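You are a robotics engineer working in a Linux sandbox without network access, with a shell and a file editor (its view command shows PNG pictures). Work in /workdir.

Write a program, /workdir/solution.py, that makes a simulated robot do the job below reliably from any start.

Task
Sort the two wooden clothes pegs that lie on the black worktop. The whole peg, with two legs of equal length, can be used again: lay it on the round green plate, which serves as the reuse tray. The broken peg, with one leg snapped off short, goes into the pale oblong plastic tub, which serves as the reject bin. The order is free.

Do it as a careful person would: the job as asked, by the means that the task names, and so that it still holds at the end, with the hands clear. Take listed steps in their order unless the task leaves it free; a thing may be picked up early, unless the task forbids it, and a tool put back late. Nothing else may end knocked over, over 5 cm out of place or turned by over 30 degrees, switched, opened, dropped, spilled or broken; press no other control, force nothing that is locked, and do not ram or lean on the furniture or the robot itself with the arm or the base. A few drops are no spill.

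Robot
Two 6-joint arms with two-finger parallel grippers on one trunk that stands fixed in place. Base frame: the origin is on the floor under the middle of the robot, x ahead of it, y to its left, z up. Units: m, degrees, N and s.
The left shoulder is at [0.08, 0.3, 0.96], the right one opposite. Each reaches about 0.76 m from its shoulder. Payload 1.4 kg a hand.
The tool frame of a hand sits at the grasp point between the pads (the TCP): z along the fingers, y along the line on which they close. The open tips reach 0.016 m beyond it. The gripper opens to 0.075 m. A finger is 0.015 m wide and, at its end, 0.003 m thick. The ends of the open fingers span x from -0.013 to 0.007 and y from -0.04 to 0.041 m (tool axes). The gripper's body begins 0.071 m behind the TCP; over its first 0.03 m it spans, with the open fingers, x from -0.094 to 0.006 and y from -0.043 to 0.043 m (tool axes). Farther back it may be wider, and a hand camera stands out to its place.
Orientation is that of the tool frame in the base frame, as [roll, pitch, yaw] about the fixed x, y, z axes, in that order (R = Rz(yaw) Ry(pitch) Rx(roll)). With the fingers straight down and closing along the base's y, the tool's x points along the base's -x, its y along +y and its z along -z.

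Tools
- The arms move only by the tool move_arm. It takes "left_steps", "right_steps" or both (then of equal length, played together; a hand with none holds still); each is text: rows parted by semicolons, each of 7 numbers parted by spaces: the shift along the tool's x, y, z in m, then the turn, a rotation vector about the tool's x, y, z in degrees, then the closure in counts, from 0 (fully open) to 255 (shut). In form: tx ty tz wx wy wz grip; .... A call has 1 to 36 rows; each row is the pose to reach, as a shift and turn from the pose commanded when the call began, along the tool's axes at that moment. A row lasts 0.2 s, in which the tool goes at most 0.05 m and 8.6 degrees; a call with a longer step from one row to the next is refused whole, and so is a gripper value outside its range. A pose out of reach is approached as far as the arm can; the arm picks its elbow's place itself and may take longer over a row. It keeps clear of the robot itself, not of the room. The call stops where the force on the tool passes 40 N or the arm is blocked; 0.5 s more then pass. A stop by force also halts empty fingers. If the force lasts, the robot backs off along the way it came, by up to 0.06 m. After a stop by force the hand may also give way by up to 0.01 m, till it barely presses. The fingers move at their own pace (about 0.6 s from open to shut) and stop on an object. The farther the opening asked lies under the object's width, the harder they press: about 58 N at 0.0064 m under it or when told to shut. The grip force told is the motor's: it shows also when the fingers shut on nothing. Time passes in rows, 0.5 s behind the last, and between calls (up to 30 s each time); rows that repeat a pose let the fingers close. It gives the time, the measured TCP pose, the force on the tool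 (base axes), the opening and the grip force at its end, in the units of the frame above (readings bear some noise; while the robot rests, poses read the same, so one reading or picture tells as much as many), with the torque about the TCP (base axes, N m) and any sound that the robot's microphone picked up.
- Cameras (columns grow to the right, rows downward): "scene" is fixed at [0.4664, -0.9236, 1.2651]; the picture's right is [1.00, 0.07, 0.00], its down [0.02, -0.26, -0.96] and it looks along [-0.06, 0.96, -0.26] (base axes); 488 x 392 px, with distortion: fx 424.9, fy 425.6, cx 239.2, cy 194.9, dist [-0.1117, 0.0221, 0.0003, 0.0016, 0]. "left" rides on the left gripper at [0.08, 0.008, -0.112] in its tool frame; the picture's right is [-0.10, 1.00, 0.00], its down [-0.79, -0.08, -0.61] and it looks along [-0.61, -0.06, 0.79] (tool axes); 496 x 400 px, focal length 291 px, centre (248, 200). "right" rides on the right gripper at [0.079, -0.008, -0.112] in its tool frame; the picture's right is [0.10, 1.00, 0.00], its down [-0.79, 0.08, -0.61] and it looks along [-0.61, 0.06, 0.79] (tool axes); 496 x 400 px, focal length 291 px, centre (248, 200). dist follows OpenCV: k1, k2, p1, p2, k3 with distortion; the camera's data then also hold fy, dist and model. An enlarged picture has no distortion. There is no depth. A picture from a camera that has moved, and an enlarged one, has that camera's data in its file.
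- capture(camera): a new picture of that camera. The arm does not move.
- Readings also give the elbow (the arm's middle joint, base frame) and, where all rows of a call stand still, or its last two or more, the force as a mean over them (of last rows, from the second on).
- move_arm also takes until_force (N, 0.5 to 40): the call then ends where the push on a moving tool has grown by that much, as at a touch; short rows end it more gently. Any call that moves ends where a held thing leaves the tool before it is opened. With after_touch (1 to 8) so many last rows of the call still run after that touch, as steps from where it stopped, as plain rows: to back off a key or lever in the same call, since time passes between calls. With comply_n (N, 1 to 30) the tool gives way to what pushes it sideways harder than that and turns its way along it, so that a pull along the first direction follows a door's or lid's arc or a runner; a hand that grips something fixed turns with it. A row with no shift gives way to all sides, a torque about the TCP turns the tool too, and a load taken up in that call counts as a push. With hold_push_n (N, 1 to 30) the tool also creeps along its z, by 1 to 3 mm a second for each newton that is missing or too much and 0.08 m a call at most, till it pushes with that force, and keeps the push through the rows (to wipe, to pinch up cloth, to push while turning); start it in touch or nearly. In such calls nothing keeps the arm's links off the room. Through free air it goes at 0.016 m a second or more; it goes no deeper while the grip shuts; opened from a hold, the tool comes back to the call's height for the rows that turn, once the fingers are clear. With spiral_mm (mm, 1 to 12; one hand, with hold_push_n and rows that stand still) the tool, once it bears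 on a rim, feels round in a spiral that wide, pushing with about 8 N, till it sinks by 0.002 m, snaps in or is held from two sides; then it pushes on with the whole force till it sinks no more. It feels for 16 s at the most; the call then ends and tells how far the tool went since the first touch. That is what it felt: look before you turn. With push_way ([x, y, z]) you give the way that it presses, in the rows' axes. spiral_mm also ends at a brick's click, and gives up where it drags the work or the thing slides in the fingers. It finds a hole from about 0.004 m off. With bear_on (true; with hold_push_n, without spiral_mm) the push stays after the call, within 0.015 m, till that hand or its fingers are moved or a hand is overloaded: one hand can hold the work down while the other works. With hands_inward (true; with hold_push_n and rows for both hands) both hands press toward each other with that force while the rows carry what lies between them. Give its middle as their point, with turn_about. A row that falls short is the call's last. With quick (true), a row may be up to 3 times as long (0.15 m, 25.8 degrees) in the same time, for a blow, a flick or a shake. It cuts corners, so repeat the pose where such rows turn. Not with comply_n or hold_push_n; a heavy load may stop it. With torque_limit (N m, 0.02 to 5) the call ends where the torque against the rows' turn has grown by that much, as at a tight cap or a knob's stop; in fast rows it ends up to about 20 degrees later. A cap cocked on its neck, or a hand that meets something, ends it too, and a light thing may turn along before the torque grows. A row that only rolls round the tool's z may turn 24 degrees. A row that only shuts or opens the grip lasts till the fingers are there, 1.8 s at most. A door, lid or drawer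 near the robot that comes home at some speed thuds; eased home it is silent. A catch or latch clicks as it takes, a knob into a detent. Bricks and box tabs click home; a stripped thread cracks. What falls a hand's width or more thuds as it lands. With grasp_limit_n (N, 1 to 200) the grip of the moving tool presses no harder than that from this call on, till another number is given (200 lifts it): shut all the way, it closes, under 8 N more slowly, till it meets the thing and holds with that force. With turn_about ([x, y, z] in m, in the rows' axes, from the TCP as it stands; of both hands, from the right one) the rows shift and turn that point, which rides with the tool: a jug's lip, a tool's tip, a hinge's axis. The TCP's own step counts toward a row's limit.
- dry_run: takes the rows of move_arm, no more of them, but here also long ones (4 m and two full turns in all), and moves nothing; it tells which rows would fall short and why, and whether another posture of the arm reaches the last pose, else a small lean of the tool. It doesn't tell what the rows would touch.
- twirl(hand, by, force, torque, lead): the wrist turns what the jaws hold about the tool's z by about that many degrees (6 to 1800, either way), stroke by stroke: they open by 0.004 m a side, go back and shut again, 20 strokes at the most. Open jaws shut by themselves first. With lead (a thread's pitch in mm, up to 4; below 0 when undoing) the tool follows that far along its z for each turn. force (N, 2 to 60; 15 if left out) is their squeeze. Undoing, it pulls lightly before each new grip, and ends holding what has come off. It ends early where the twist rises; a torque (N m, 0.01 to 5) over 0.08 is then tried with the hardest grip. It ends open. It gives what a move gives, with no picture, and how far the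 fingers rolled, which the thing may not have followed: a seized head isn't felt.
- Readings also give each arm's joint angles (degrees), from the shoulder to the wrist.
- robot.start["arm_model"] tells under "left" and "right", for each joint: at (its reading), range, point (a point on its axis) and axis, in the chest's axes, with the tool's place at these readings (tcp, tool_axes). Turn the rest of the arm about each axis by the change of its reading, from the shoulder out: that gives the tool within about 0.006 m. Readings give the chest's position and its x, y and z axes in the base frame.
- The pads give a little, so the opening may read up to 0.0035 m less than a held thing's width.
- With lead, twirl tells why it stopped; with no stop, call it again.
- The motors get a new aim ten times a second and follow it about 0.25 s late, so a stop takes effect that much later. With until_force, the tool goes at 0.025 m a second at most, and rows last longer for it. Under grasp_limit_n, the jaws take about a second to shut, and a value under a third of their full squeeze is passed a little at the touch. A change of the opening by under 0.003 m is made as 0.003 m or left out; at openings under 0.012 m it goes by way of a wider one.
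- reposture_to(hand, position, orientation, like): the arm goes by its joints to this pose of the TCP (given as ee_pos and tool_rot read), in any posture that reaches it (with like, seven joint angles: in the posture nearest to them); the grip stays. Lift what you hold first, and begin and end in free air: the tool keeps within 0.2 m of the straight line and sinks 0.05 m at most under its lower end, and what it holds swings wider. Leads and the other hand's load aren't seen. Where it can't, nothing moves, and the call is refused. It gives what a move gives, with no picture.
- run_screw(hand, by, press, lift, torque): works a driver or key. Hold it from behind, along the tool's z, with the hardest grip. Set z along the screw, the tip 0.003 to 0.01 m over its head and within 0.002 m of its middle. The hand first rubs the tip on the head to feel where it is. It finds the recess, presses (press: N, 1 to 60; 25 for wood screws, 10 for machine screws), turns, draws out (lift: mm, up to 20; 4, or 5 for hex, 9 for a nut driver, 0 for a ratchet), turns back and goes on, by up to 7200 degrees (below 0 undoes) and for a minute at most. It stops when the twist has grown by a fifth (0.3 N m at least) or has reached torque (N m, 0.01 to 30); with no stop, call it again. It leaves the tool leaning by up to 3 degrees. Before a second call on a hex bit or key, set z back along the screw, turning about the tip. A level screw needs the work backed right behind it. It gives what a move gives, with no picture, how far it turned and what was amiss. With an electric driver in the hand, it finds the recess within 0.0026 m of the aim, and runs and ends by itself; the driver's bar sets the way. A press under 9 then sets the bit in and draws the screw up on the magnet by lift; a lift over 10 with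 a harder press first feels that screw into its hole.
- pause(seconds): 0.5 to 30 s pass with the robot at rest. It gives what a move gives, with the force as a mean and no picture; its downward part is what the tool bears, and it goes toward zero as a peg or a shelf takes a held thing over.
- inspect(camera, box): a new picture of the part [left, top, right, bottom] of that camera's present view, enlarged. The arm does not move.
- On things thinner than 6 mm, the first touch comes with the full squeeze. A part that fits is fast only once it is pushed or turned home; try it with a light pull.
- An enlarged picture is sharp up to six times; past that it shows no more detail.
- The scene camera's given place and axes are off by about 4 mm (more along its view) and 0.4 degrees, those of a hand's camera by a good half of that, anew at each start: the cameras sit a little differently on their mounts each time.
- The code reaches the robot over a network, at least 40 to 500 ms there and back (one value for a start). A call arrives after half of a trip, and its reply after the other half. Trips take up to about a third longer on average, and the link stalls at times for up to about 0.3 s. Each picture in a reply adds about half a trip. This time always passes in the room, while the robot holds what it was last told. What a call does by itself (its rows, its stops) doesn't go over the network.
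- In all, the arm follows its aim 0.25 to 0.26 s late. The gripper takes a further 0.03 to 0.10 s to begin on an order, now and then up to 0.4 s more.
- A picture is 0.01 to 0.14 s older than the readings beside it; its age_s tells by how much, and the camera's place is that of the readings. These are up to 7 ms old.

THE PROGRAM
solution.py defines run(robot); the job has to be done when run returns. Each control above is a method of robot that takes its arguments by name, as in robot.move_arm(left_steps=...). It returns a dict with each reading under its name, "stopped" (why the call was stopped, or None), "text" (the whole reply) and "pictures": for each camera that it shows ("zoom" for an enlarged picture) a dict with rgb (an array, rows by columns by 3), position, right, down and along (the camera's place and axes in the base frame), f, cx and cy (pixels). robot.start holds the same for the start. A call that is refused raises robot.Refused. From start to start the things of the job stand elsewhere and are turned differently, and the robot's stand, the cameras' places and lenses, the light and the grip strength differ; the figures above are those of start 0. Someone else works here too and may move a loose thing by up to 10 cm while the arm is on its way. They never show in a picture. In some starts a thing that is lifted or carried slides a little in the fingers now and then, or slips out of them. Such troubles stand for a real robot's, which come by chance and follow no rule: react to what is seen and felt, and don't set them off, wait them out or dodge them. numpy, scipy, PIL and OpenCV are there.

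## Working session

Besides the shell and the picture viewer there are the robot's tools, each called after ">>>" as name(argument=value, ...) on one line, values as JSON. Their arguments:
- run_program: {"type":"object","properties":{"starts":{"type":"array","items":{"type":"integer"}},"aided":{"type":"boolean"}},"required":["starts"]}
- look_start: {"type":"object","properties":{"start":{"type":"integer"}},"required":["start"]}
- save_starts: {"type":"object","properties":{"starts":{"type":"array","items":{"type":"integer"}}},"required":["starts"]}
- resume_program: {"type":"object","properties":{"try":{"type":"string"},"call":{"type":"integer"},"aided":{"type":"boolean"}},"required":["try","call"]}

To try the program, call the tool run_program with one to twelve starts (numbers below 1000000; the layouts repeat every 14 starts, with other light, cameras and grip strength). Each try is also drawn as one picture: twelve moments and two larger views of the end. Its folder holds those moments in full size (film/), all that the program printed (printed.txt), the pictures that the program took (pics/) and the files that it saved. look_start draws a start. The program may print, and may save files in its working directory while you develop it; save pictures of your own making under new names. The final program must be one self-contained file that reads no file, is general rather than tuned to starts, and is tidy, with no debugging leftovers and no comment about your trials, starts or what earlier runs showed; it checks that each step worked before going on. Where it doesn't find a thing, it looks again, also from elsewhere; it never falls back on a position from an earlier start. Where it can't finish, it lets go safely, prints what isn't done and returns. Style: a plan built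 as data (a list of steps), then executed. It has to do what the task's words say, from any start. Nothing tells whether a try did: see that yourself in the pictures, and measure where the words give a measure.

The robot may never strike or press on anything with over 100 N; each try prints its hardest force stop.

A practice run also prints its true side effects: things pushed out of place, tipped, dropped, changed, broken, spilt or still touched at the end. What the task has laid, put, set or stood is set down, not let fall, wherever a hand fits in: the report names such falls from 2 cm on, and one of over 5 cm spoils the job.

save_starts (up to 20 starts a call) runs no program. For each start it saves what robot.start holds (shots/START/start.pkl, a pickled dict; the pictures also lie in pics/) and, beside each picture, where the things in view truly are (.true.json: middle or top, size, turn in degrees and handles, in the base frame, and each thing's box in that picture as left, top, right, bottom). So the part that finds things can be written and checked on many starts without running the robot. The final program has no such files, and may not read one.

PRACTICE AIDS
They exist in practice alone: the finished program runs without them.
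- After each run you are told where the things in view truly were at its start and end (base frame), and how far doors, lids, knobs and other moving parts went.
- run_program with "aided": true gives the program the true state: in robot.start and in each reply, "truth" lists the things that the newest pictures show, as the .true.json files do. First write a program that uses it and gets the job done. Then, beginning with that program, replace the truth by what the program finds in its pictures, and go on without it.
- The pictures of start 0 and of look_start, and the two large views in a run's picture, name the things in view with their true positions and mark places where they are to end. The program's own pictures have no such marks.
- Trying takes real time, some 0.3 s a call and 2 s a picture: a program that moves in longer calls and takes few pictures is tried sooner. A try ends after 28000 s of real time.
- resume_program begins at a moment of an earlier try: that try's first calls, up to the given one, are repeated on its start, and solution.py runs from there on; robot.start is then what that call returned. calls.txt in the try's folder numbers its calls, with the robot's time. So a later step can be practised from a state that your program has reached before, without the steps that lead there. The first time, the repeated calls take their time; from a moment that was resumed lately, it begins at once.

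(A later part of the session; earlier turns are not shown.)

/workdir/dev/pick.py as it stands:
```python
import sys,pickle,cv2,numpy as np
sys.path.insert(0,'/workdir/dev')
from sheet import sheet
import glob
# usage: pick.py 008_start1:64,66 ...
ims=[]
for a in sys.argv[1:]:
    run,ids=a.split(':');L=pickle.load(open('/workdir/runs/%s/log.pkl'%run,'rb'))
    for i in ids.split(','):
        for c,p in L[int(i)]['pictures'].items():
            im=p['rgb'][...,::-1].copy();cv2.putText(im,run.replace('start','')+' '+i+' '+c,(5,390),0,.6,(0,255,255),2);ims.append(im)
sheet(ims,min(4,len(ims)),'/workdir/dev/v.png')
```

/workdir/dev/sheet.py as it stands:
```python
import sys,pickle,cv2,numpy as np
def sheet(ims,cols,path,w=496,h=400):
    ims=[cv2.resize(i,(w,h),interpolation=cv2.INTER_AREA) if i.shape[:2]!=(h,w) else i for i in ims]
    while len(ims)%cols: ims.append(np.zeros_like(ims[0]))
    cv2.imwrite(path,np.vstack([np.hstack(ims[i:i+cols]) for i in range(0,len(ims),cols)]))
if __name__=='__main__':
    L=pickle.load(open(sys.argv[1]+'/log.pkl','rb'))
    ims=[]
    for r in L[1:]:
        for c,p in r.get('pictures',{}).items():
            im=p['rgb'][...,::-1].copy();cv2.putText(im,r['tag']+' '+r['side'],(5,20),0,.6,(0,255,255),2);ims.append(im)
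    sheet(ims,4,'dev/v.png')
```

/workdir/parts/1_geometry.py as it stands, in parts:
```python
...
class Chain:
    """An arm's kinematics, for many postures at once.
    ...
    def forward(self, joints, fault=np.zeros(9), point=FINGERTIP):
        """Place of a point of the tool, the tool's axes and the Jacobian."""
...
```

```bash
cd /workdir && grep -v "done " runs/009_start11/notes.txt | awk '$1>50 && $1<=185' | cut -c1-170 | head -60; echo; grep -v "done " runs/009_start12/notes.txt | awk '$1>36' | cut -c1-190 | head -24
```

```text
 52  96.5 touch h=2.8 xy err [0.5 0.5] pitch 23 roll 0 head -5 cost 0.1 F [1.7, 1.8, 9.2]
 53  98.9 grip 0.0 -> 0.0129
 56 104.2 look r [ 0.551 -0.237  0.996] tu(0.607,-0.232,96|79 97 90 s0)
 58 108.3 look r [ 0.611 -0.23   1.004]
 58 108.3 !! lay Setback('the tub is no longer where the hand is going')
 60 112.5 look r [ 0.557 -0.238  0.998] tu(0.605,-0.234,96|84 92 90 s19)
 62 116.5 look r [ 0.612 -0.232  1.016]
 62 116.5 !! lay Setback('the tub is no longer where the hand is going')
 64 120.4 look r [ 0.554 -0.239  0.995] tu(0.604,-0.235,96|82 62 78 s21)
 66 124.3 look r [ 0.609 -0.233  1.014]
 66 124.3 !! lay Setback('the tub is no longer where the hand is going')
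 68 128.1 look r [ 0.554 -0.24   0.994]
 70 130.0 look l [0.251 0.309 1.111] pl(0.508,-0.006,-46|96 100 92 s0) fi(0.519,-0.016,147|100 94 82 s0 b0.01)
 72 133.4 look l [0.258 0.161 1.109] pl(0.508,-0.007,-47|72 100 93 s0) fi(0.518,-0.015,146|100 98 82 s0 b-0.00)
 74 136.7 look l [0.251 0.31  1.111] pl(0.508,-0.006,-45|98 100 93 s0) fi(0.518,-0.015,146|100 97 83 s0 b-0.01)
 76 140.1 look l [0.307 0.201 1.034] pl(0.507,-0.006,-48|50 100 93 s0)
 78 143.9 look l [0.259 0.419 1.09 ]
 80 147.0 look l [0.251 0.312 1.112] pl(0.507,-0.005,-48|97 100 93 s0) fi(0.519,-0.016,147|100 93 81 s0 b0.01)
 80 147.0 !! carry Setback('the tub was not found')
 87 160.4 touch h=2.2 xy err [5.  0.1] pitch 24 roll 1 head -5 cost 0.1 F [0.8, 1.8, 10.8]
 88 161.9 grip 0.027 -> 0.0269
 91 167.5 look r [ 0.253 -0.31   1.113] pl(0.507,-0.005,-46|100 100 96 s0) tu(0.616,-0.218,8|41 100 93 s0) se(0.421,-0.227,175|100 99 93 s0 b0.13) fi(0.517,-0.007,146|100
 93 172.1 look r [ 0.409 -0.227  0.963] pl(0.508,-0.005,-48|39 100 96 s0) tu(0.619,-0.218,7|39 100 89 s4) se(0.423,-0.228,175|100 96 90 s0 b0.58)
 95 174.6 look r [ 0.416 -0.227  0.945] pl(0.508,-0.006,-45|33 100 96 s1) se(0.423,-0.229,175|100 93 89 s0 b0.70)
 97 176.8 look r [ 0.424 -0.226  0.929] se(0.423,-0.229,175|100 96 90 s1 b0.99)
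100 182.1 touch h=5.3 xy err [0.7 1.1] pitch 23 roll 0 head -5 cost 0.1 F [0.4, 1.5, 10.1]
101 184.9 grip 0.0 -> 0.0129
104 190.2 look r [ 0.565 -0.225  0.996] tu(0.609,-0.233,96|83 95 90 s6)
106 192.4 look r [ 0.555 -0.238  0.991] tu(0.609,-0.233,96|79 93 90 s5)
108 196.2 look r [ 0.617 -0.23   1.025] tu(0.811,-0.238,88|50 84 71 s1)
108 196.2 !! lay Setback('the tub is no longer where the hand is going')
114 209.4 touch h=5.2 xy err [1.9 0.6] pitch 23 roll 1 head -5 cost 0.1 F [2.0, 0.7, 10.6]
115 211.0 grip 0.027 -> 0.0265
118 216.5 look r [ 0.253 -0.31   1.113] pl(0.508,-0.006,-39|100 100 96 s0) tu(0.616,-0.218,7|41 100 93 s0) se(0.423,-0.225,-184|100 99 92 s0 b0.12) fi(0.518,-0.007,325|10
120 221.0 look r [ 0.412 -0.224  0.963] pl(0.508,-0.006,-47|38 100 96 s0) tu(0.619,-0.217,6|37 88 89 s5) se(0.425,-0.226,176|100 96 90 s0 b0.58)
122 223.3 look r [ 0.42  -0.224  0.946] pl(0.508,-0.007,-46|34 100 96 s0) se(0.424,-0.226,176|100 96 90 s0 b0.62)
124 225.5 look r [ 0.425 -0.226  0.929] se(0.424,-0.226,176|100 96 89 s1 b0.86)
127 230.8 touch h=3.8 xy err [-0.1 -0.3] pitch 23 roll 0 head -5 cost 0.1 F [0.3, 0.9, 10.0]
128 233.2 grip 0.0 -> 0.0129
131 238.4 look r [ 0.563 -0.213  0.997] tu(0.609,-0.232,96|83 95 90 s3)
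133 241.0 look r [ 0.556 -0.237  0.993] tu(0.609,-0.232,96|80 94 90 s3)
135 244.8 look r [ 0.621 -0.228  1.034]
135 244.8 !! lay Setback('the tub is no longer where the hand is going')
137 248.8 look r [ 0.556 -0.236  0.994]
139 250.6 look l [0.251 0.311 1.111] pl(0.509,-0.003,-42|97 100 93 s0) fi(0.517,-0.011,147|100 98 84 s0 b-0.01)
141 254.0 look l [0.258 0.161 1.109] pl(0.508,-0.004,-44|72 100 94 s0) fi(0.518,-0.011,146|100 96 84 s0 b-0.01)
143 257.4 look l [0.25  0.31  1.111] pl(0.508,-0.003,-43|100 100 93 s0) fi(0.518,-0.012,146|100 98 86 s0 b-0.01)
145 260.7 look l [0.308 0.2   1.033] pl(0.508,-0.004,-44|50 100 93 s0)
147 264.5 look l [0.256 0.418 1.089]
149 267.2 look l [0.252 0.31  1.112] pl(0.507,-0.003,-45|100 100 93 s0) fi(0.518,-0.014,147|100 89 85 s0 b-0.01)
149 267.2 !! carry Setback('the tub was not found')
155 279.2 touch h=4.0 xy err [2.7 1.5] pitch 23 roll 0 head -4 cost 0.1 F [0.8, 2.1, 9.2]
156 280.8 grip 0.027 -> 0.0269
159 286.3 look r [ 0.252 -0.31   1.112] pl(0.509,-0.006,-41|100 100 96 s0) se(0.427,-0.223,-184|100 98 92 s0 b0.12) fi(0.518,-0.010,147|100 62 85 s0 b-0.02)
161 289.8 look r [ 0.258 -0.163  1.108] pl(0.509,-0.006,-32|68 100 97 s1) tu(0.604,-0.230,96|100 99 91 s0) se(0.427,-0.223,-184|100 98 90 s0 b0.13) fi(0.518,-0.009,146|71
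163 293.6 look r [ 0.251 -0.311  1.112] pl(0.509,-0.006,-36|100 100 96 s0) tu(0.605,-0.231,96|37 100 92 s0) se(0.427,-0.223,-184|100 99 93 s0 b0.11) fi(0.519,-0.008,146|1
165 298.4 look r [ 0.415 -0.224  0.963] pl(0.508,-0.006,-36|38 100 96 s0) tu(0.604,-0.231,96|31 100 95 s1) se(0.427,-0.223,-184|100 94 90 s0 b0.59)
167 300.9 look r [ 0.421 -0.222  0.945] pl(0.507,-0.006,-33|34 100 96 s0) se(0.427,-0.223,-184|100 97 90 s0 b0.70)
169 303.1 look r [ 0.428 -0.222  0.929] se(0.427,-0.223,-184|100 96 90 s0 b0.79)
172 308.4 touch h=3.6 xy err [0.6 0.4] pitch 23 roll 1 head -4 cost 0.1 F [0.9, 1.7, 9.7]

 37  70.9 look l [0.489 0.033 0.972] pl(0.492,0.032,18|52 100 95 s0) tu(0.517,-0.178,-18|52 98 91 s4) se(0.491,0.029,329|100 99 90 s0 b-0.25)
 39  77.1 look l [0.253 0.309 1.112] pl(0.491,0.033,14|100 100 94 s0) se(0.492,0.028,329|100 97 90 s0 b-0.03)
 41  81.9 look r [ 0.369 -0.198  0.964] pl(0.491,0.035,15|22 100 95 s0) tu(0.520,-0.176,-18|49 93 93 s0) fi(0.377,-0.197,344|100 88 92 s0 b0.44)
 43  84.9 look r [ 0.373 -0.197  0.945] pl(0.490,0.035,15|17 100 95 s0) tu(0.520,-0.175,-18|40 97 94 s0) fi(0.378,-0.197,344|100 89 92 s0 b0.43)
 45  87.7 look r [ 0.377 -0.196  0.929] tu(0.520,-0.175,-18|30 93 93 s0) fi(0.378,-0.197,344|100 97 94 s0 b0.53)
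 48  94.1 touch h=2.1 xy err [0.9 1.1] pitch 15 roll 0 head -16 cost 0.3 F [0.9, 0.6, 7.9]
 49  96.7 grip 0.0 -> 0.0126
 52 102.2 look r [ 0.465 -0.163  0.994] pl(0.492,0.037,12|22 100 95 s0) tu(0.522,-0.174,-18|73 100 95 s0)
 54 106.6 look r [ 0.52  -0.173  0.998] tu(0.525,-0.174,-18|60 100 95 s2)
 56 109.5 look r [ 0.52  -0.173  0.972] tu(0.526,-0.173,-18|77 94 95 s0)
 58 112.4 look r [ 0.525 -0.173  0.953] tu(0.527,-0.174,-18|79 96 94 s0)
 60 115.2 look r [ 0.526 -0.175  0.935] tu(0.527,-0.174,-18|79 94 94 s0)
 63 121.4 touch h=-0.1 xy err [ 0.7 -0.6] pitch 16 roll -0 head -15 cost 1.6 F [-1.6, 0.6, 2.2]
 64 121.4 look r [ 0.526 -0.174  0.916] tu(0.527,-0.174,-18|76 97 94 s0)
 65 124.2 grip 0.027 -> 0.0267
 68 128.8 look r [ 0.526 -0.174  1.003] tu(0.529,-0.171,-18|57 100 96 s3)
 70 134.1 look r [ 0.251 -0.311  1.103] pl(0.493,0.037,12|73 100 95 s3) tu(0.526,-0.170,-18|92 100 96 s2)
 72 137.8 look r [ 0.258 -0.161  1.108] pl(0.492,0.033,12|86 100 95 s0) tu(0.524,-0.172,-18|97 100 95 s1) se(0.494,0.035,329|100 72 85 s0 b-0.03)
 74 142.0 look r [ 0.252 -0.31   1.113] pl(0.492,0.033,12|70 100 95 s0) tu(0.522,-0.173,-19|100 100 96 s0)
 76 144.6 look l [0.252 0.31  1.112] pl(0.492,0.037,16|100 100 94 s0) se(0.493,0.032,329|100 92 88 s0 b-0.04)
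 78 148.4 look l [0.257 0.16  1.108] pl(0.492,0.037,14|81 100 95 s0) tu(0.521,-0.171,-18|100 100 95 s1) se(0.494,0.033,329|100 100 91 s0 b-0.04)
 80 152.3 look l [0.251 0.31  1.111] pl(0.492,0.038,15|100 100 94 s0) se(0.494,0.032,329|100 100 89 s0 b-0.04)
 82 156.3 look r [ 0.308 -0.201  1.033] pl(0.492,0.036,13|64 100 95 s0) tu(0.522,-0.170,-18|44 100 95 s0) se(0.493,0.041,326|90 80 83 s0 b-0.02)
 84 160.8 look r [ 0.26  -0.421  1.089] tu(0.520,-0.171,-18|72 100 95 s0)
```

View /workdir/runs/009_start11/film.png

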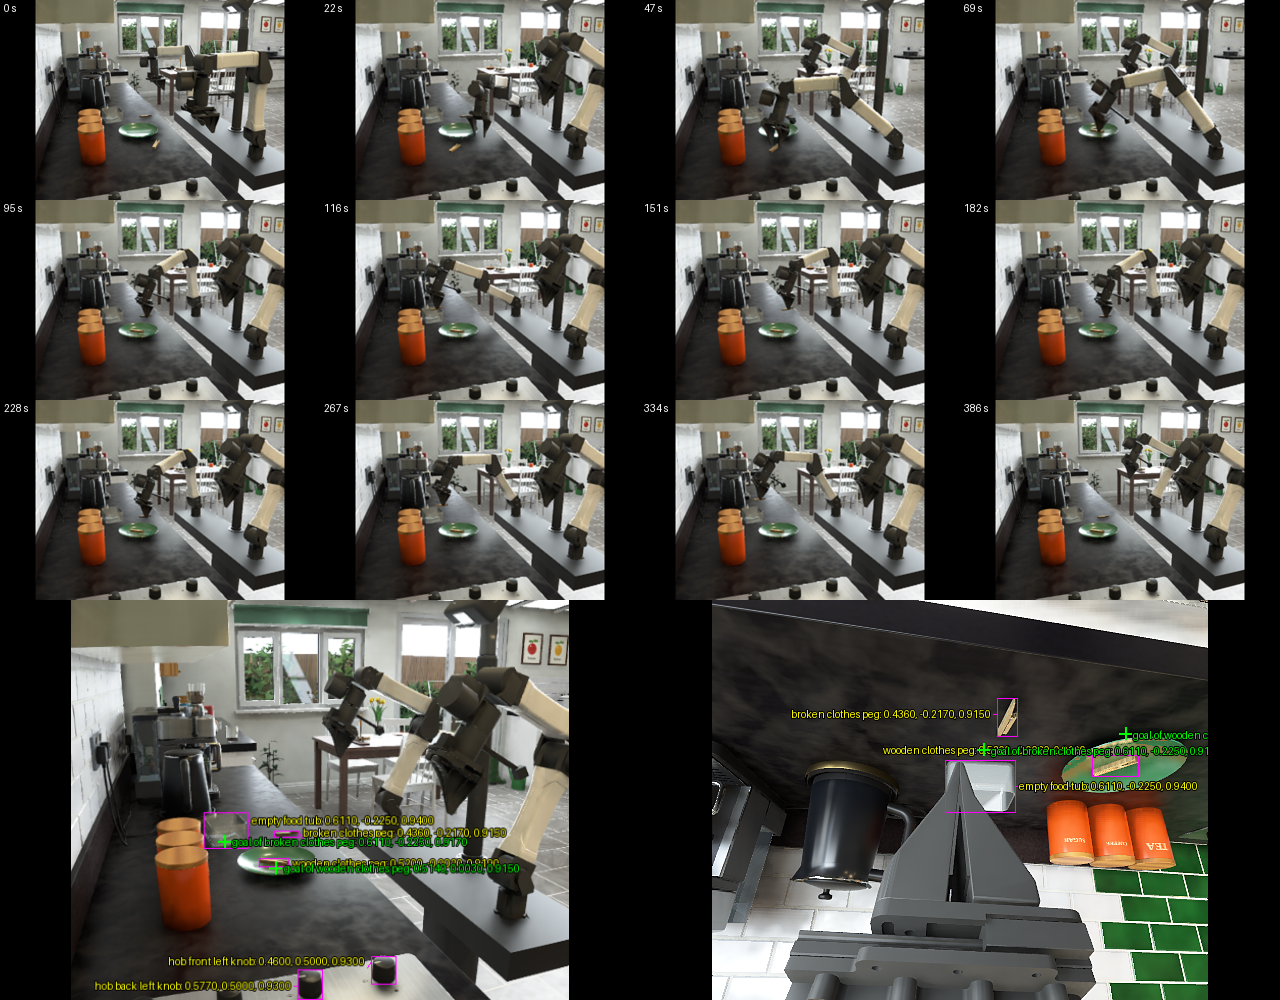

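```bash
cd /workdir && python dev/pick.py 009_start11:56,58,62,108,135,137,161 009_start12:68 && python - <<'E'
import pickle,numpy as np
L=pickle.load(open('runs/009_start11/log.pkl','rb'))
for i in (55,57,59,61,63,65,107,134,177,179):
    r=L[i];print(i,r['right_ee_pos'],r['right_tool_rot'],r['right_ft_force'],r['right_wrist_torque'],r['right_joint angles'])
S={}
for r in L:
    for t in r.get('truth',[]):
        if 'kettle' in t['name'] or 'canister' in t['name']: S.setdefault(t['name']+str(np.round(t.get('centre',[0,0])[1],1)),t)
for t in S.values(): print(t)
E
```

```text
55 [0.5411, -0.231, 1.023] [177.1, 34.0, -175.6] [-5.7, -0.4, -3.6] [0.0, -0.04, -0.06] [7.5, 27.2, 0.0, 64.8, 53.9, 88.9, 2.6]
57 [0.601, -0.2246, 1.0318] [177.3, 35.9, -175.2] [-10.9, -1.1, -3.6] [0.06, -0.02, -0.04] [7.4, 48.0, 0.0, 28.6, 67.4, 88.8, 2.1]
59 [0.5476, -0.2314, 1.0215] [177.4, 34.2, -175.2] [4.8, 1.2, 4.2] [-0.01, -0.01, -0.09] [7.4, 28.7, 0.0, 62.9, 54.1, 88.8, 2.2]
61 [0.6008, -0.2253, 1.0394] [177.2, 36.8, -175.4] [-11.6, -0.9, -2.2] [0.04, 0.06, -0.02] [7.3, 47.6, 0.0, 27.7, 67.8, 88.8, 2.1]
63 [0.5456, -0.2321, 1.0157] [177.4, 32.6, -175.2] [8.3, 1.2, 4.2] [-0.03, 0.09, -0.01] [7.4, 29.7, 0.0, 62.1, 55.5, 88.8, 2.2]
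65 [0.5977, -0.2263, 1.0341] [177.2, 35.5, -175.4] [-12.0, -1.1, -3.0] [-0.02, 0.05, -0.04] [7.3, 47.7, 0.0, 28.2, 68.4, 88.8, 2.1]
107 [0.605, -0.2246, 1.0488] [176.9, 38.7, -175.4] [-4.7, 0.6, 3.9] [-0.1, 0.31, -0.09] [7.3, 47.8, 0.0, 26.1, 67.4, 88.7, 2.1]
134 [0.6087, -0.2236, 1.0588] [176.6, 40.8, -175.6] [-10.4, -0.5, 2.5] [-0.11, 0.34, -0.07] [7.3, 47.6, 0.0, 24.8, 66.8, 88.5, 2.2]
177 [0.607, -0.2236, 1.0564] [176.9, 39.9, -175.6] [-8.6, -1.5, 2.0] [-0.03, 0.35, 0.0] [7.4, 48.2, 0.0, 23.8, 68.0, 88.9, 2.3]
179 [0.5939, -0.2257, 1.0042] [177.6, 31.0, -175.3] [11.8, 1.7, 3.0] [-0.03, 0.08, -0.02] [7.4, 50.4, 0.0, 28.9, 69.6, 89.1, 2.4]
{'name': 'wooden canister lid', 'centre': [0.738, 0.216, 1.034], 'size': [0.096, 0.096, 0.017], 'yaw': -90.0, 'tilt': 0, 'foot_top_z': [1.026, 1.043]}
{'name': 'orange canister', 'centre': [0.738, 0.216, 0.971], 'size': [0.094, 0.094, 0.122], 'yaw': -76.0, 'tilt': 0, 'foot_top_z': [0.91, 1.032]}
{'name': 'orange canister', 'centre': [0.738, 0.117, 0.971], 'size': [0.094, 0.094, 0.122], 'yaw': -76.0, 'tilt': 0, 'foot_top_z': [0.91, 1.032]}
{'name': 'wooden canister lid', 'centre': [0.738, 0.117, 1.034], 'size': [0.096, 0.096, 0.017], 'yaw': -90.0, 'tilt': 0, 'foot_top_z': [1.026, 1.043]}
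{'name': 'orange canister', 'centre': [0.738, 0.018, 0.971], 'size': [0.094, 0.094, 0.122], 'yaw': -76.0, 'tilt': 0, 'foot_top_z': [0.91, 1.032]}
{'name': 'wooden canister lid', 'centre': [0.738, 0.018, 1.034], 'size': [0.096, 0.096, 0.017], 'yaw': -90.0, 'tilt': 0, 'foot_top_z': [1.026, 1.043]}
{'name': 'electric kettle', 'centre': [0.705, -0.447, 1.024], 'size': [0.219, 0.156, 0.196], 'yaw': 90.0, 'tilt': 0, 'foot_top_z': [0.926, 1.122], 'handles': [[0.705, -0.353, 1.039]]}
{'name': 'kettle base', 'centre': [0.705, -0.478, 0.921], 'size': [0.179, 0.179, 0.023], 'yaw': 90.0, 'tilt': 0, 'foot_top_z': [0.91, 0.933]}
{'name': 'kettle lid', 'centre': [0.704, -0.475, 1.125], 'handles': [[0.705, -0.491, 1.148]], 'moves': 'turns', 'axis': [-1.0, 0.0, 0.0], 'pivot': [0.705, -0.416, 1.125], 'now': -0.0, 'shut_open': [0.0, 82.0]}
{'name': 'kettle switch', 'centre': [0.802, -0.423, 0.948], 'handles': [[0.806, -0.42, 0.952]], 'moves': 'turns', 'axis': [-0.5, 0.87, 0.0], 'pivot': [0.768, -0.442, 0.948], 'now': 0.0, 'shut_open': [0.0, 14.0]}
{'name': 'kettle cord', 'centre': [0.87, -0.349, 0.974], 'corners': [[0.918, -0.328, 1.128], [0.867, -0.322, 0.914], [0.788, -0.44, 0.917], [0.795, -0.442, 0.916]], 'top_z': 1.135}
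{'name': 'kettle plug', 'centre': [0.92, -0.328, 1.166], 'size': [0.045, 0.046, 0.024], 'yaw': -90.0, 'tilt': 90, 'foot_top_z': [1.143, 1.189]}
```

View /workdir/dev/v.png

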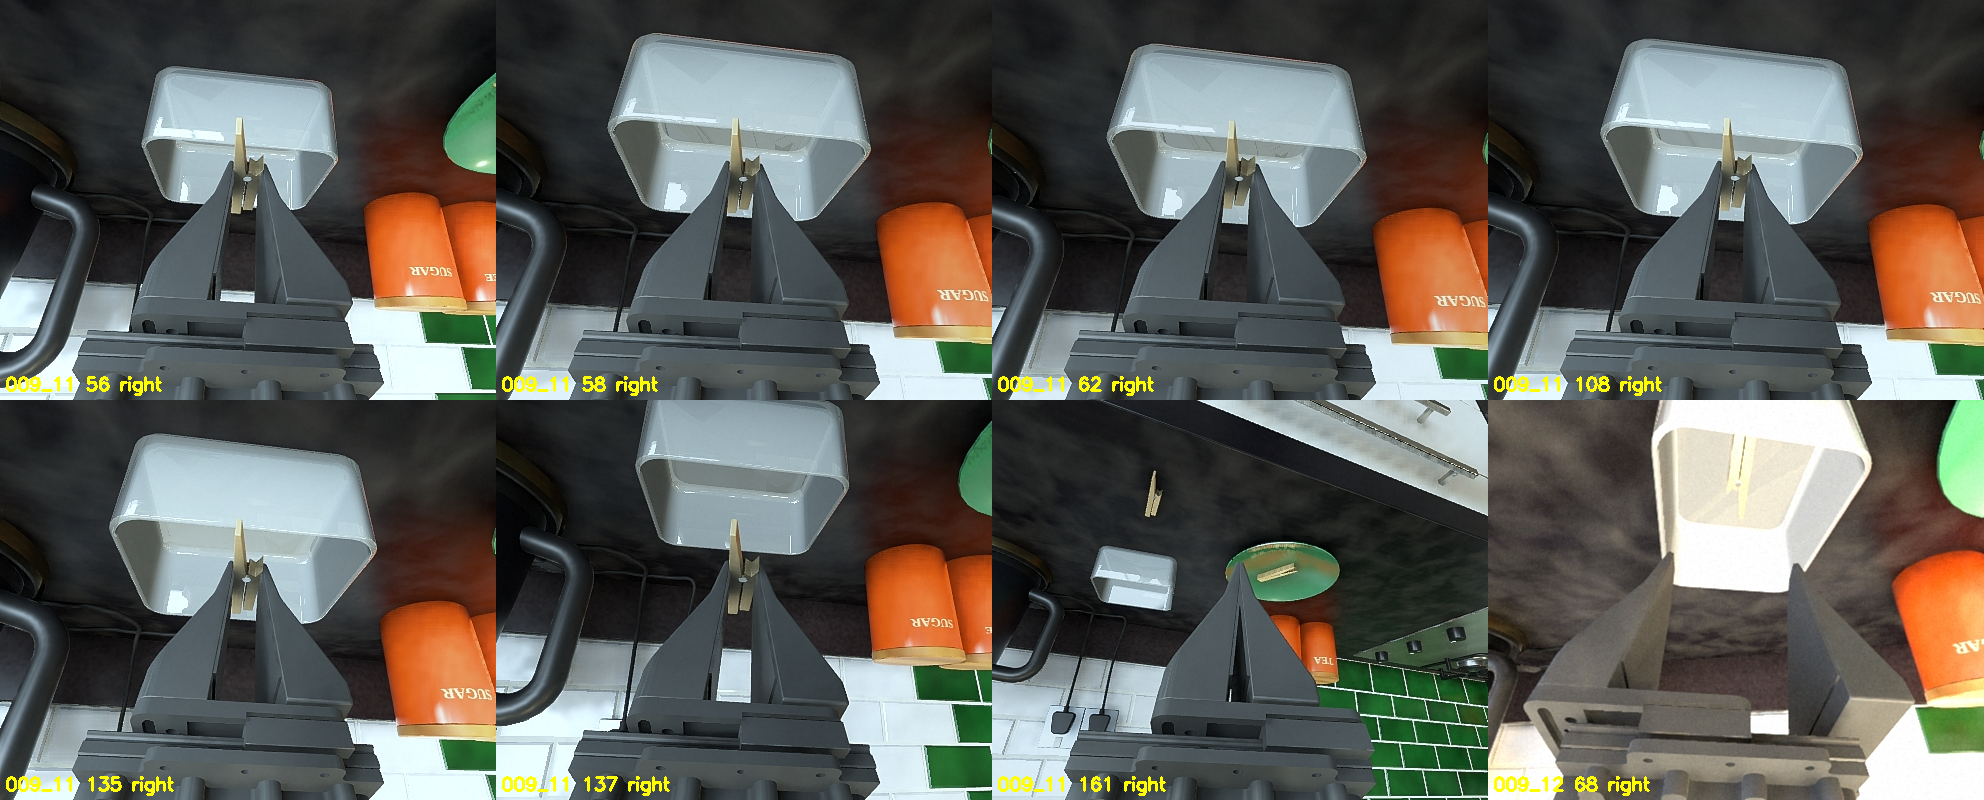

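```bash
cd /workdir && python - <<'E'
import pickle,numpy as np
exec(open('parts/1_geometry.py').read())
np.set_printoptions(precision=3,suppress=True,linewidth=200)
L=pickle.load(open('runs/009_start11/log.pkl','rb'));ch=Chain(L[0],'right')
print(np.degrees(ch.low),np.degrees(ch.high))
for i in (52,53,54,55,57,59,61,63,65,67,107,134,136,177,179):
    r=L[i];q=np.radians(r['right_joint angles'])[ch.real];t,f,J=ch.forward(q,point=np.zeros(3))
    rows=[list(map(float,x.split())) for x in r['args']['right_steps'].split(';')]
    s='%d n=%d last=%s tcp=%s q=%s'%(i,len(rows),np.array(rows[-1][:6]),t,np.degrees(q).round(1))
    c=L[i+1]
    if c['call']=='capture':
        p=c['pictures']['right'];s+=' cam-read=%s age %s'%((np.array(p['position'])-(t+f@[.079,-.008,-.112]))*1000,p.get('age_s'))
        if i in(57,134): print(c['text'][:300])
    print(s)
print(L[134]['text'][-700:])
E
```

```text
[-145.   -85.    27.   -85.5   10.  -114. ] [170.  115.  167.   85.5 170.  114. ]
52 n=3 last=[-0.002  0.    -0.004  0.002  0.005  0.   ] tcp=[ 0.412 -0.217  0.937] q=[ 13.6   4.6 111.4  36.6  95.7  19. ]
53 n=3 last=[0. 0. 0. 0. 0. 0.] tcp=[ 0.413 -0.219  0.937] q=[ 13.5   4.5 111.6  36.3  96.2  18.7]
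54 n=5 last=[-0.015  0.003 -0.028 -0.022 -0.019  0.005] tcp=[ 0.411 -0.219  0.955] q=[ 13.5   4.5 106.9  42.4  96.1  18.7]
55 n=13 last=[ -0.145   0.002   0.005  -4.932  -6.109 -11.066] tcp=[ 0.541 -0.231  1.023] q=[ 7.5 27.2 64.8 53.9 88.9  2.6] cam-read=[-0.152  0.79   0.658] age 0.02
taken
57 n=12 last=[-0.048 -0.     0.032  0.003 -0.437 -0.003] tcp=[ 0.601 -0.224  1.032] q=[ 7.4 48.  28.6 67.4 88.8  2.1] cam-read=[-2.125  0.399 -2.837] age 0.02
59 n=12 last=[ 0.046 -0.    -0.03  -0.004  0.025  0.004] tcp=[ 0.548 -0.231  1.022] q=[ 7.4 28.7 62.9 54.1 88.8  2.2] cam-read=[-0.556  0.246 -0.718] age 0.028
61 n=12 last=[-0.042 -0.     0.032  0.076  0.921  0.172] tcp=[ 0.601 -0.225  1.04 ] q=[ 7.3 47.6 27.7 67.8 88.8  2.1] cam-read=[-0.985  0.465 -4.605] age 0.027
63 n=12 last=[ 0.045 -0.    -0.03  -0.006  0.022  0.004] tcp=[ 0.546 -0.232  1.016] q=[ 7.4 29.7 62.1 55.5 88.8  2.2] cam-read=[-0.081 -0.066  0.1  ] age 0.017
65 n=12 last=[-0.043 -0.     0.032  0.093  0.684  0.137] tcp=[ 0.598 -0.226  1.035] q=[ 7.3 47.7 28.2 68.4 88.8  2.1] cam-read=[-1.067 -0.064 -5.123] age 0.034
67 n=11 last=[ 0.045 -0.    -0.03  -0.007  0.028  0.005] tcp=[ 0.545 -0.233  1.014] q=[ 7.3 30.4 61.1 56.5 88.8  2.1] cam-read=[-0.275  0.327 -0.308] age 0.04
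107 n=12 last=[-0.045  0.     0.03   0.011 -0.155 -0.041] tcp=[ 0.605 -0.225  1.048] q=[ 7.3 47.8 26.1 67.4 88.7  2.1] cam-read=[-1.523  0.067 -6.617] age 0.045
taken
134 n=12 last=[-0.045 -0.     0.03   0.028 -0.097 -0.001] tcp=[ 0.609 -0.223  1.059] q=[ 7.3 47.6 24.8 66.8 88.5  2.2] cam-read=[-0.767 -0.154 -4.715] age 0.021
136 n=12 last=[ 0.045 -0.    -0.031 -0.004  0.022  0.004] tcp=[ 0.547 -0.231  1.017] q=[ 7.3 29.6 62.1 55.  88.3  2.1] cam-read=[0.031 0.233 0.407] age 0.038
177 n=12 last=[-0.048 -0.     0.031  0.006 -0.514  0.004] tcp=[ 0.607 -0.224  1.057] q=[ 7.4 48.2 23.8 68.  88.9  2.3] cam-read=[-1.247 -0.118 -2.723] age 0.027
179 n=12 last=[ 0.045 -0.    -0.03  -0.005  0.022  0.004] tcp=[ 0.594 -0.226  1.004] q=[ 7.4 50.4 28.9 69.6 89.1  2.4]
176.0]
left_ft_force: [-0.5, -0.4, 0.3]
left_wrist_torque: [0.0, -0.05, 0.03]
left_opening: 0.0
left_gripper_force: 0.1
left_joint angles: [-7.0, -25.8, 0.0, 93.4, 85.3, 86.4, -9.8]
left_elbow: [-0.034, 0.2879, 1.198]
right_ee_pos: [0.6087, -0.2236, 1.0588]
right_tool_rot: [176.6, 40.8, -175.6]
right_ft_force: [-10.4, -0.5, 2.5]
right_wrist_torque: [-0.11, 0.34, -0.07]
right_opening: 0.0129
right_gripper_force: 32.3
right_joint angles: [7.3, 47.6, 0.0, 24.8, 66.8, 88.5, 2.2]
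right_elbow: [0.273, -0.2729, 1.1381]
right joints allow a turn about the tool's z of: [120.0, -120.0]
chest position: [-0.0001, 0.0002, 0.96]
chest axes: [[1.0, 0.0, 0.0001], [0.0, 1.0, -0.0001], [-0.0001, 0.0001, 1.0]]
```

```bash
cd /workdir && python - <<'E'
import pickle,numpy as np
exec(open('parts/1_geometry.py').read())
np.set_printoptions(precision=3,suppress=True,linewidth=200)
L=pickle.load(open('runs/009_start11/log.pkl','rb'));ch=Chain(L[0],'right')
for i in list(range(53,72))+[80,81,82,103,104,105,106,107,108,109,133,134,135,136,137,138,139,177,178,179,180]:
    r=L[i]
    if 'right_joint angles' in r: q=np.radians(r['right_joint angles'])[ch.real];t,f,J=ch.forward(q)
    p=[x for x in r.get('truth',[]) if x['name'].startswith('broken') and 'centre' in x]
    print(i,r['call'][:4],r.get('time'),np.degrees(q).round(1),t,*( [(np.array(p[0]['centre'])-t)*1000,p[0]['yaw'],p[0].get('tilt')] if p else []),r.get('right_ft_force'))
E
```

```text
53 move 98.9 [ 13.5   4.5 111.6  36.3  96.2  18.7] [ 0.423 -0.22   0.924] [-3.934 -6.427 -8.9  ] 176.0 0 [0.1, -0.2, 4.2]
54 move 100.7 [ 13.5   4.5 106.9  42.4  96.1  18.7] [ 0.42  -0.22   0.942] [-4.497 -6.17  -9.267] 175.0 1 [-2.3, -2.1, -2.3]
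55 move 104.2 [ 7.5 27.2 64.8 53.9 88.9  2.6] [ 0.552 -0.23   1.011] [ -4.412  -1.345 -13.173] -173.0 5 [-5.7, -0.4, -3.6]
56 capt None [ 7.5 27.2 64.8 53.9 88.9  2.6] [ 0.552 -0.23   1.011] [ -4.412  -1.345 -13.173] -173.0 5 None
57 move 108.3 [ 7.4 48.  28.6 67.4 88.8  2.1] [ 0.613 -0.223  1.021] [-22.748  -4.268 -44.535] -173.0 2 [-10.9, -1.1, -3.6]
58 capt None [ 7.4 48.  28.6 67.4 88.8  2.1] [ 0.613 -0.223  1.021] [-22.748  -4.268 -42.535] -173.0 2 None
59 move 112.5 [ 7.4 28.7 62.9 54.1 88.8  2.2] [ 0.559 -0.23   1.01 ] [ 3.977 -1.361  2.961] -173.0 5 [4.8, 1.2, 4.2]
60 capt None [ 7.4 28.7 62.9 54.1 88.8  2.2] [ 0.559 -0.23   1.01 ] [-1.023 -1.361 -8.039] -173.0 3 None
61 move 116.5 [ 7.3 47.6 27.7 67.8 88.8  2.1] [ 0.613 -0.224  1.029] [-25.594  -4.266 -54.835] -174.0 3 [-11.6, -0.9, -2.2]
62 capt None [ 7.3 47.6 27.7 67.8 88.8  2.1] [ 0.613 -0.224  1.029] [-25.594  -4.266 -54.835] -174.0 3 None
63 move 120.4 [ 7.4 29.7 62.1 55.5 88.8  2.2] [ 0.557 -0.23   1.004] [ 7.347 -1.053  9.065] -174.0 4 [8.3, 1.2, 4.2]
64 capt None [ 7.4 29.7 62.1 55.5 88.8  2.2] [ 0.557 -0.23   1.004] [ 3.347 -2.053  0.065] -174.0 2 None
65 move 124.3 [ 7.3 47.7 28.2 68.4 88.8  2.1] [ 0.609 -0.224  1.024] [-24.347  -4.85  -50.679] -174.0 4 [-12.0, -1.1, -3.0]
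66 capt None [ 7.3 47.7 28.2 68.4 88.8  2.1] [ 0.609 -0.224  1.024] [-24.347  -4.85  -50.679] -174.0 4 None
67 move 128.1 [ 7.3 30.4 61.1 56.5 88.8  2.1] [ 0.556 -0.231  1.002] [ 8.612 -1.064 12.644] -173.0 3 [8.4, 0.8, 4.3]
68 capt None [ 7.3 30.4 61.1 56.5 88.8  2.1] [ 0.556 -0.231  1.002] [ 4.612 -1.064  4.644] -173.0 2 None
69 move 130.0 [ 7.3 30.4 61.6 56.6 88.8  2.1] [ 0.554 -0.231  0.999] [ -4.355  -2.804 -14.157] -173.0 2 [7.9, 1.6, 3.8]
70 capt None [ 7.3 30.4 61.6 56.6 88.8  2.1] [ 0.554 -0.231  0.999] [ -4.355  -2.804 -14.157] -173.0 2 None
71 move 133.4 [ 7.3 30.4 61.6 56.5 88.8  2.1] [ 0.555 -0.231  0.999] [ -4.77   -2.857 -14.33 ] -173.0 2 [7.7, 0.4, 3.3]
80 capt None [ 7.3 30.4 61.6 56.5 88.8  2.1] [ 0.555 -0.231  0.999] [ -5.77   -2.857 -14.33 ] -173.0 2 None
81 move 151.2 [ 14.1   2.3 103.4  48.4  95.7  19.1] [ 0.41  -0.217  0.967] [ -4.329  -7.196 -10.432] 175.0 7 [5.1, 1.4, 3.3]
82 move 152.8 [ 14.    2.3 106.8  43.6  95.8  19. ] [ 0.415 -0.217  0.954] [ -4.473  -6.432 -10.465] 175.0 5 [0.1, 0.4, 1.1]
103 move 190.2 [ 8.9 29.3 63.3 51.5 89.2  2.5] [ 0.567 -0.216  1.008] [ -4.901  -2.877 -14.55 ] -172.0 6 [-5.9, -0.3, -3.1]
104 capt None [ 8.9 29.3 63.3 51.5 89.2  2.5] [ 0.567 -0.216  1.008] [ -4.901  -2.877 -14.55 ] -172.0 6 None
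105 move 192.4 [ 7.4 29.3 63.3 54.2 88.9  2.2] [ 0.558 -0.23   1.002] [ -4.861  -1.889 -13.301] -173.0 3 [-4.1, -0.5, -2.8]
106 capt None [ 7.4 29.3 63.3 54.2 88.9  2.2] [ 0.558 -0.23   1.002] [ -4.861  -1.889 -13.301] -173.0 3 None
107 move 196.2 [ 7.3 47.8 26.1 67.4 88.7  2.1] [ 0.617 -0.223  1.037] [-29.273  -4.186 -62.462] -173.0 0 [-4.7, 0.6, 3.9]
108 capt None [ 7.3 47.8 26.1 67.4 88.7  2.1] [ 0.617 -0.223  1.037] [-29.273  -4.186 -62.462] -173.0 0 None
109 move 201.8 [ 13.8   3.7 102.2  47.9  95.3  18.7] [ 0.418 -0.216  0.967] [ -4.924  -7.157 -10.581] 176.0 4 [6.2, 0.9, 2.9]
133 capt None [ 13.8   3.7 102.2  47.9  95.3  18.7] [ 0.418 -0.216  0.967] [136.076 -15.157  25.419] -173.0 5 None
134 move 244.8 [ 7.3 47.6 24.8 66.8 88.5  2.2] [ 0.621 -0.222  1.049] [-29.33   -4.42  -72.697] -173.0 3 [-10.4, -0.5, 2.5]
135 capt None [ 7.3 47.6 24.8 66.8 88.5  2.2] [ 0.621 -0.222  1.049] [-30.33   -4.42  -72.697] -173.0 3 None
136 move 248.8 [ 7.3 29.6 62.1 55.  88.3  2.1] [ 0.559 -0.229  1.006] [17.475  1.058 31.263] -172.0 12 [6.9, 0.4, 4.4]
137 capt None [ 7.3 29.6 62.1 55.  88.3  2.1] [ 0.559 -0.229  1.006] [13.475  0.058 23.263] -172.0 11 None
138 move 250.6 [ 7.3 29.6 62.5 55.  88.3  2.1] [ 0.557 -0.229  1.003] [ -4.244  -1.778 -13.276] -172.0 4 [7.5, 1.8, 2.4]
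139 capt None [ 7.3 29.6 62.5 55.  88.3  2.1] [ 0.557 -0.229  1.003] [ -4.244  -1.778 -13.276] -172.0 4 None
177 move 320.3 [ 7.4 48.2 23.8 68.  88.9  2.3] [ 0.619 -0.222  1.046] [-30.23   -4.933 -70.235] -174.0 2 [-8.6, -1.5, 2.0]
178 capt None [ 7.4 48.2 23.8 68.  88.9  2.3] [ 0.619 -0.222  1.046] [-32.23   -5.933 -71.235] -174.0 2 None
179 move 322.1 [ 7.4 50.4 28.9 69.6 89.1  2.4] [ 0.605 -0.224  0.992] [-13.142  -3.534 -13.26 ] -174.0 3 [11.8, 1.7, 3.0]
180 move 325.6 [ 7.5 28.3 62.3 54.6 88.6  2.1] [ 0.558 -0.228  1.016] [-1.276 -2.719 -9.201] -174.0 6 [10.9, 2.2, 4.4]
```

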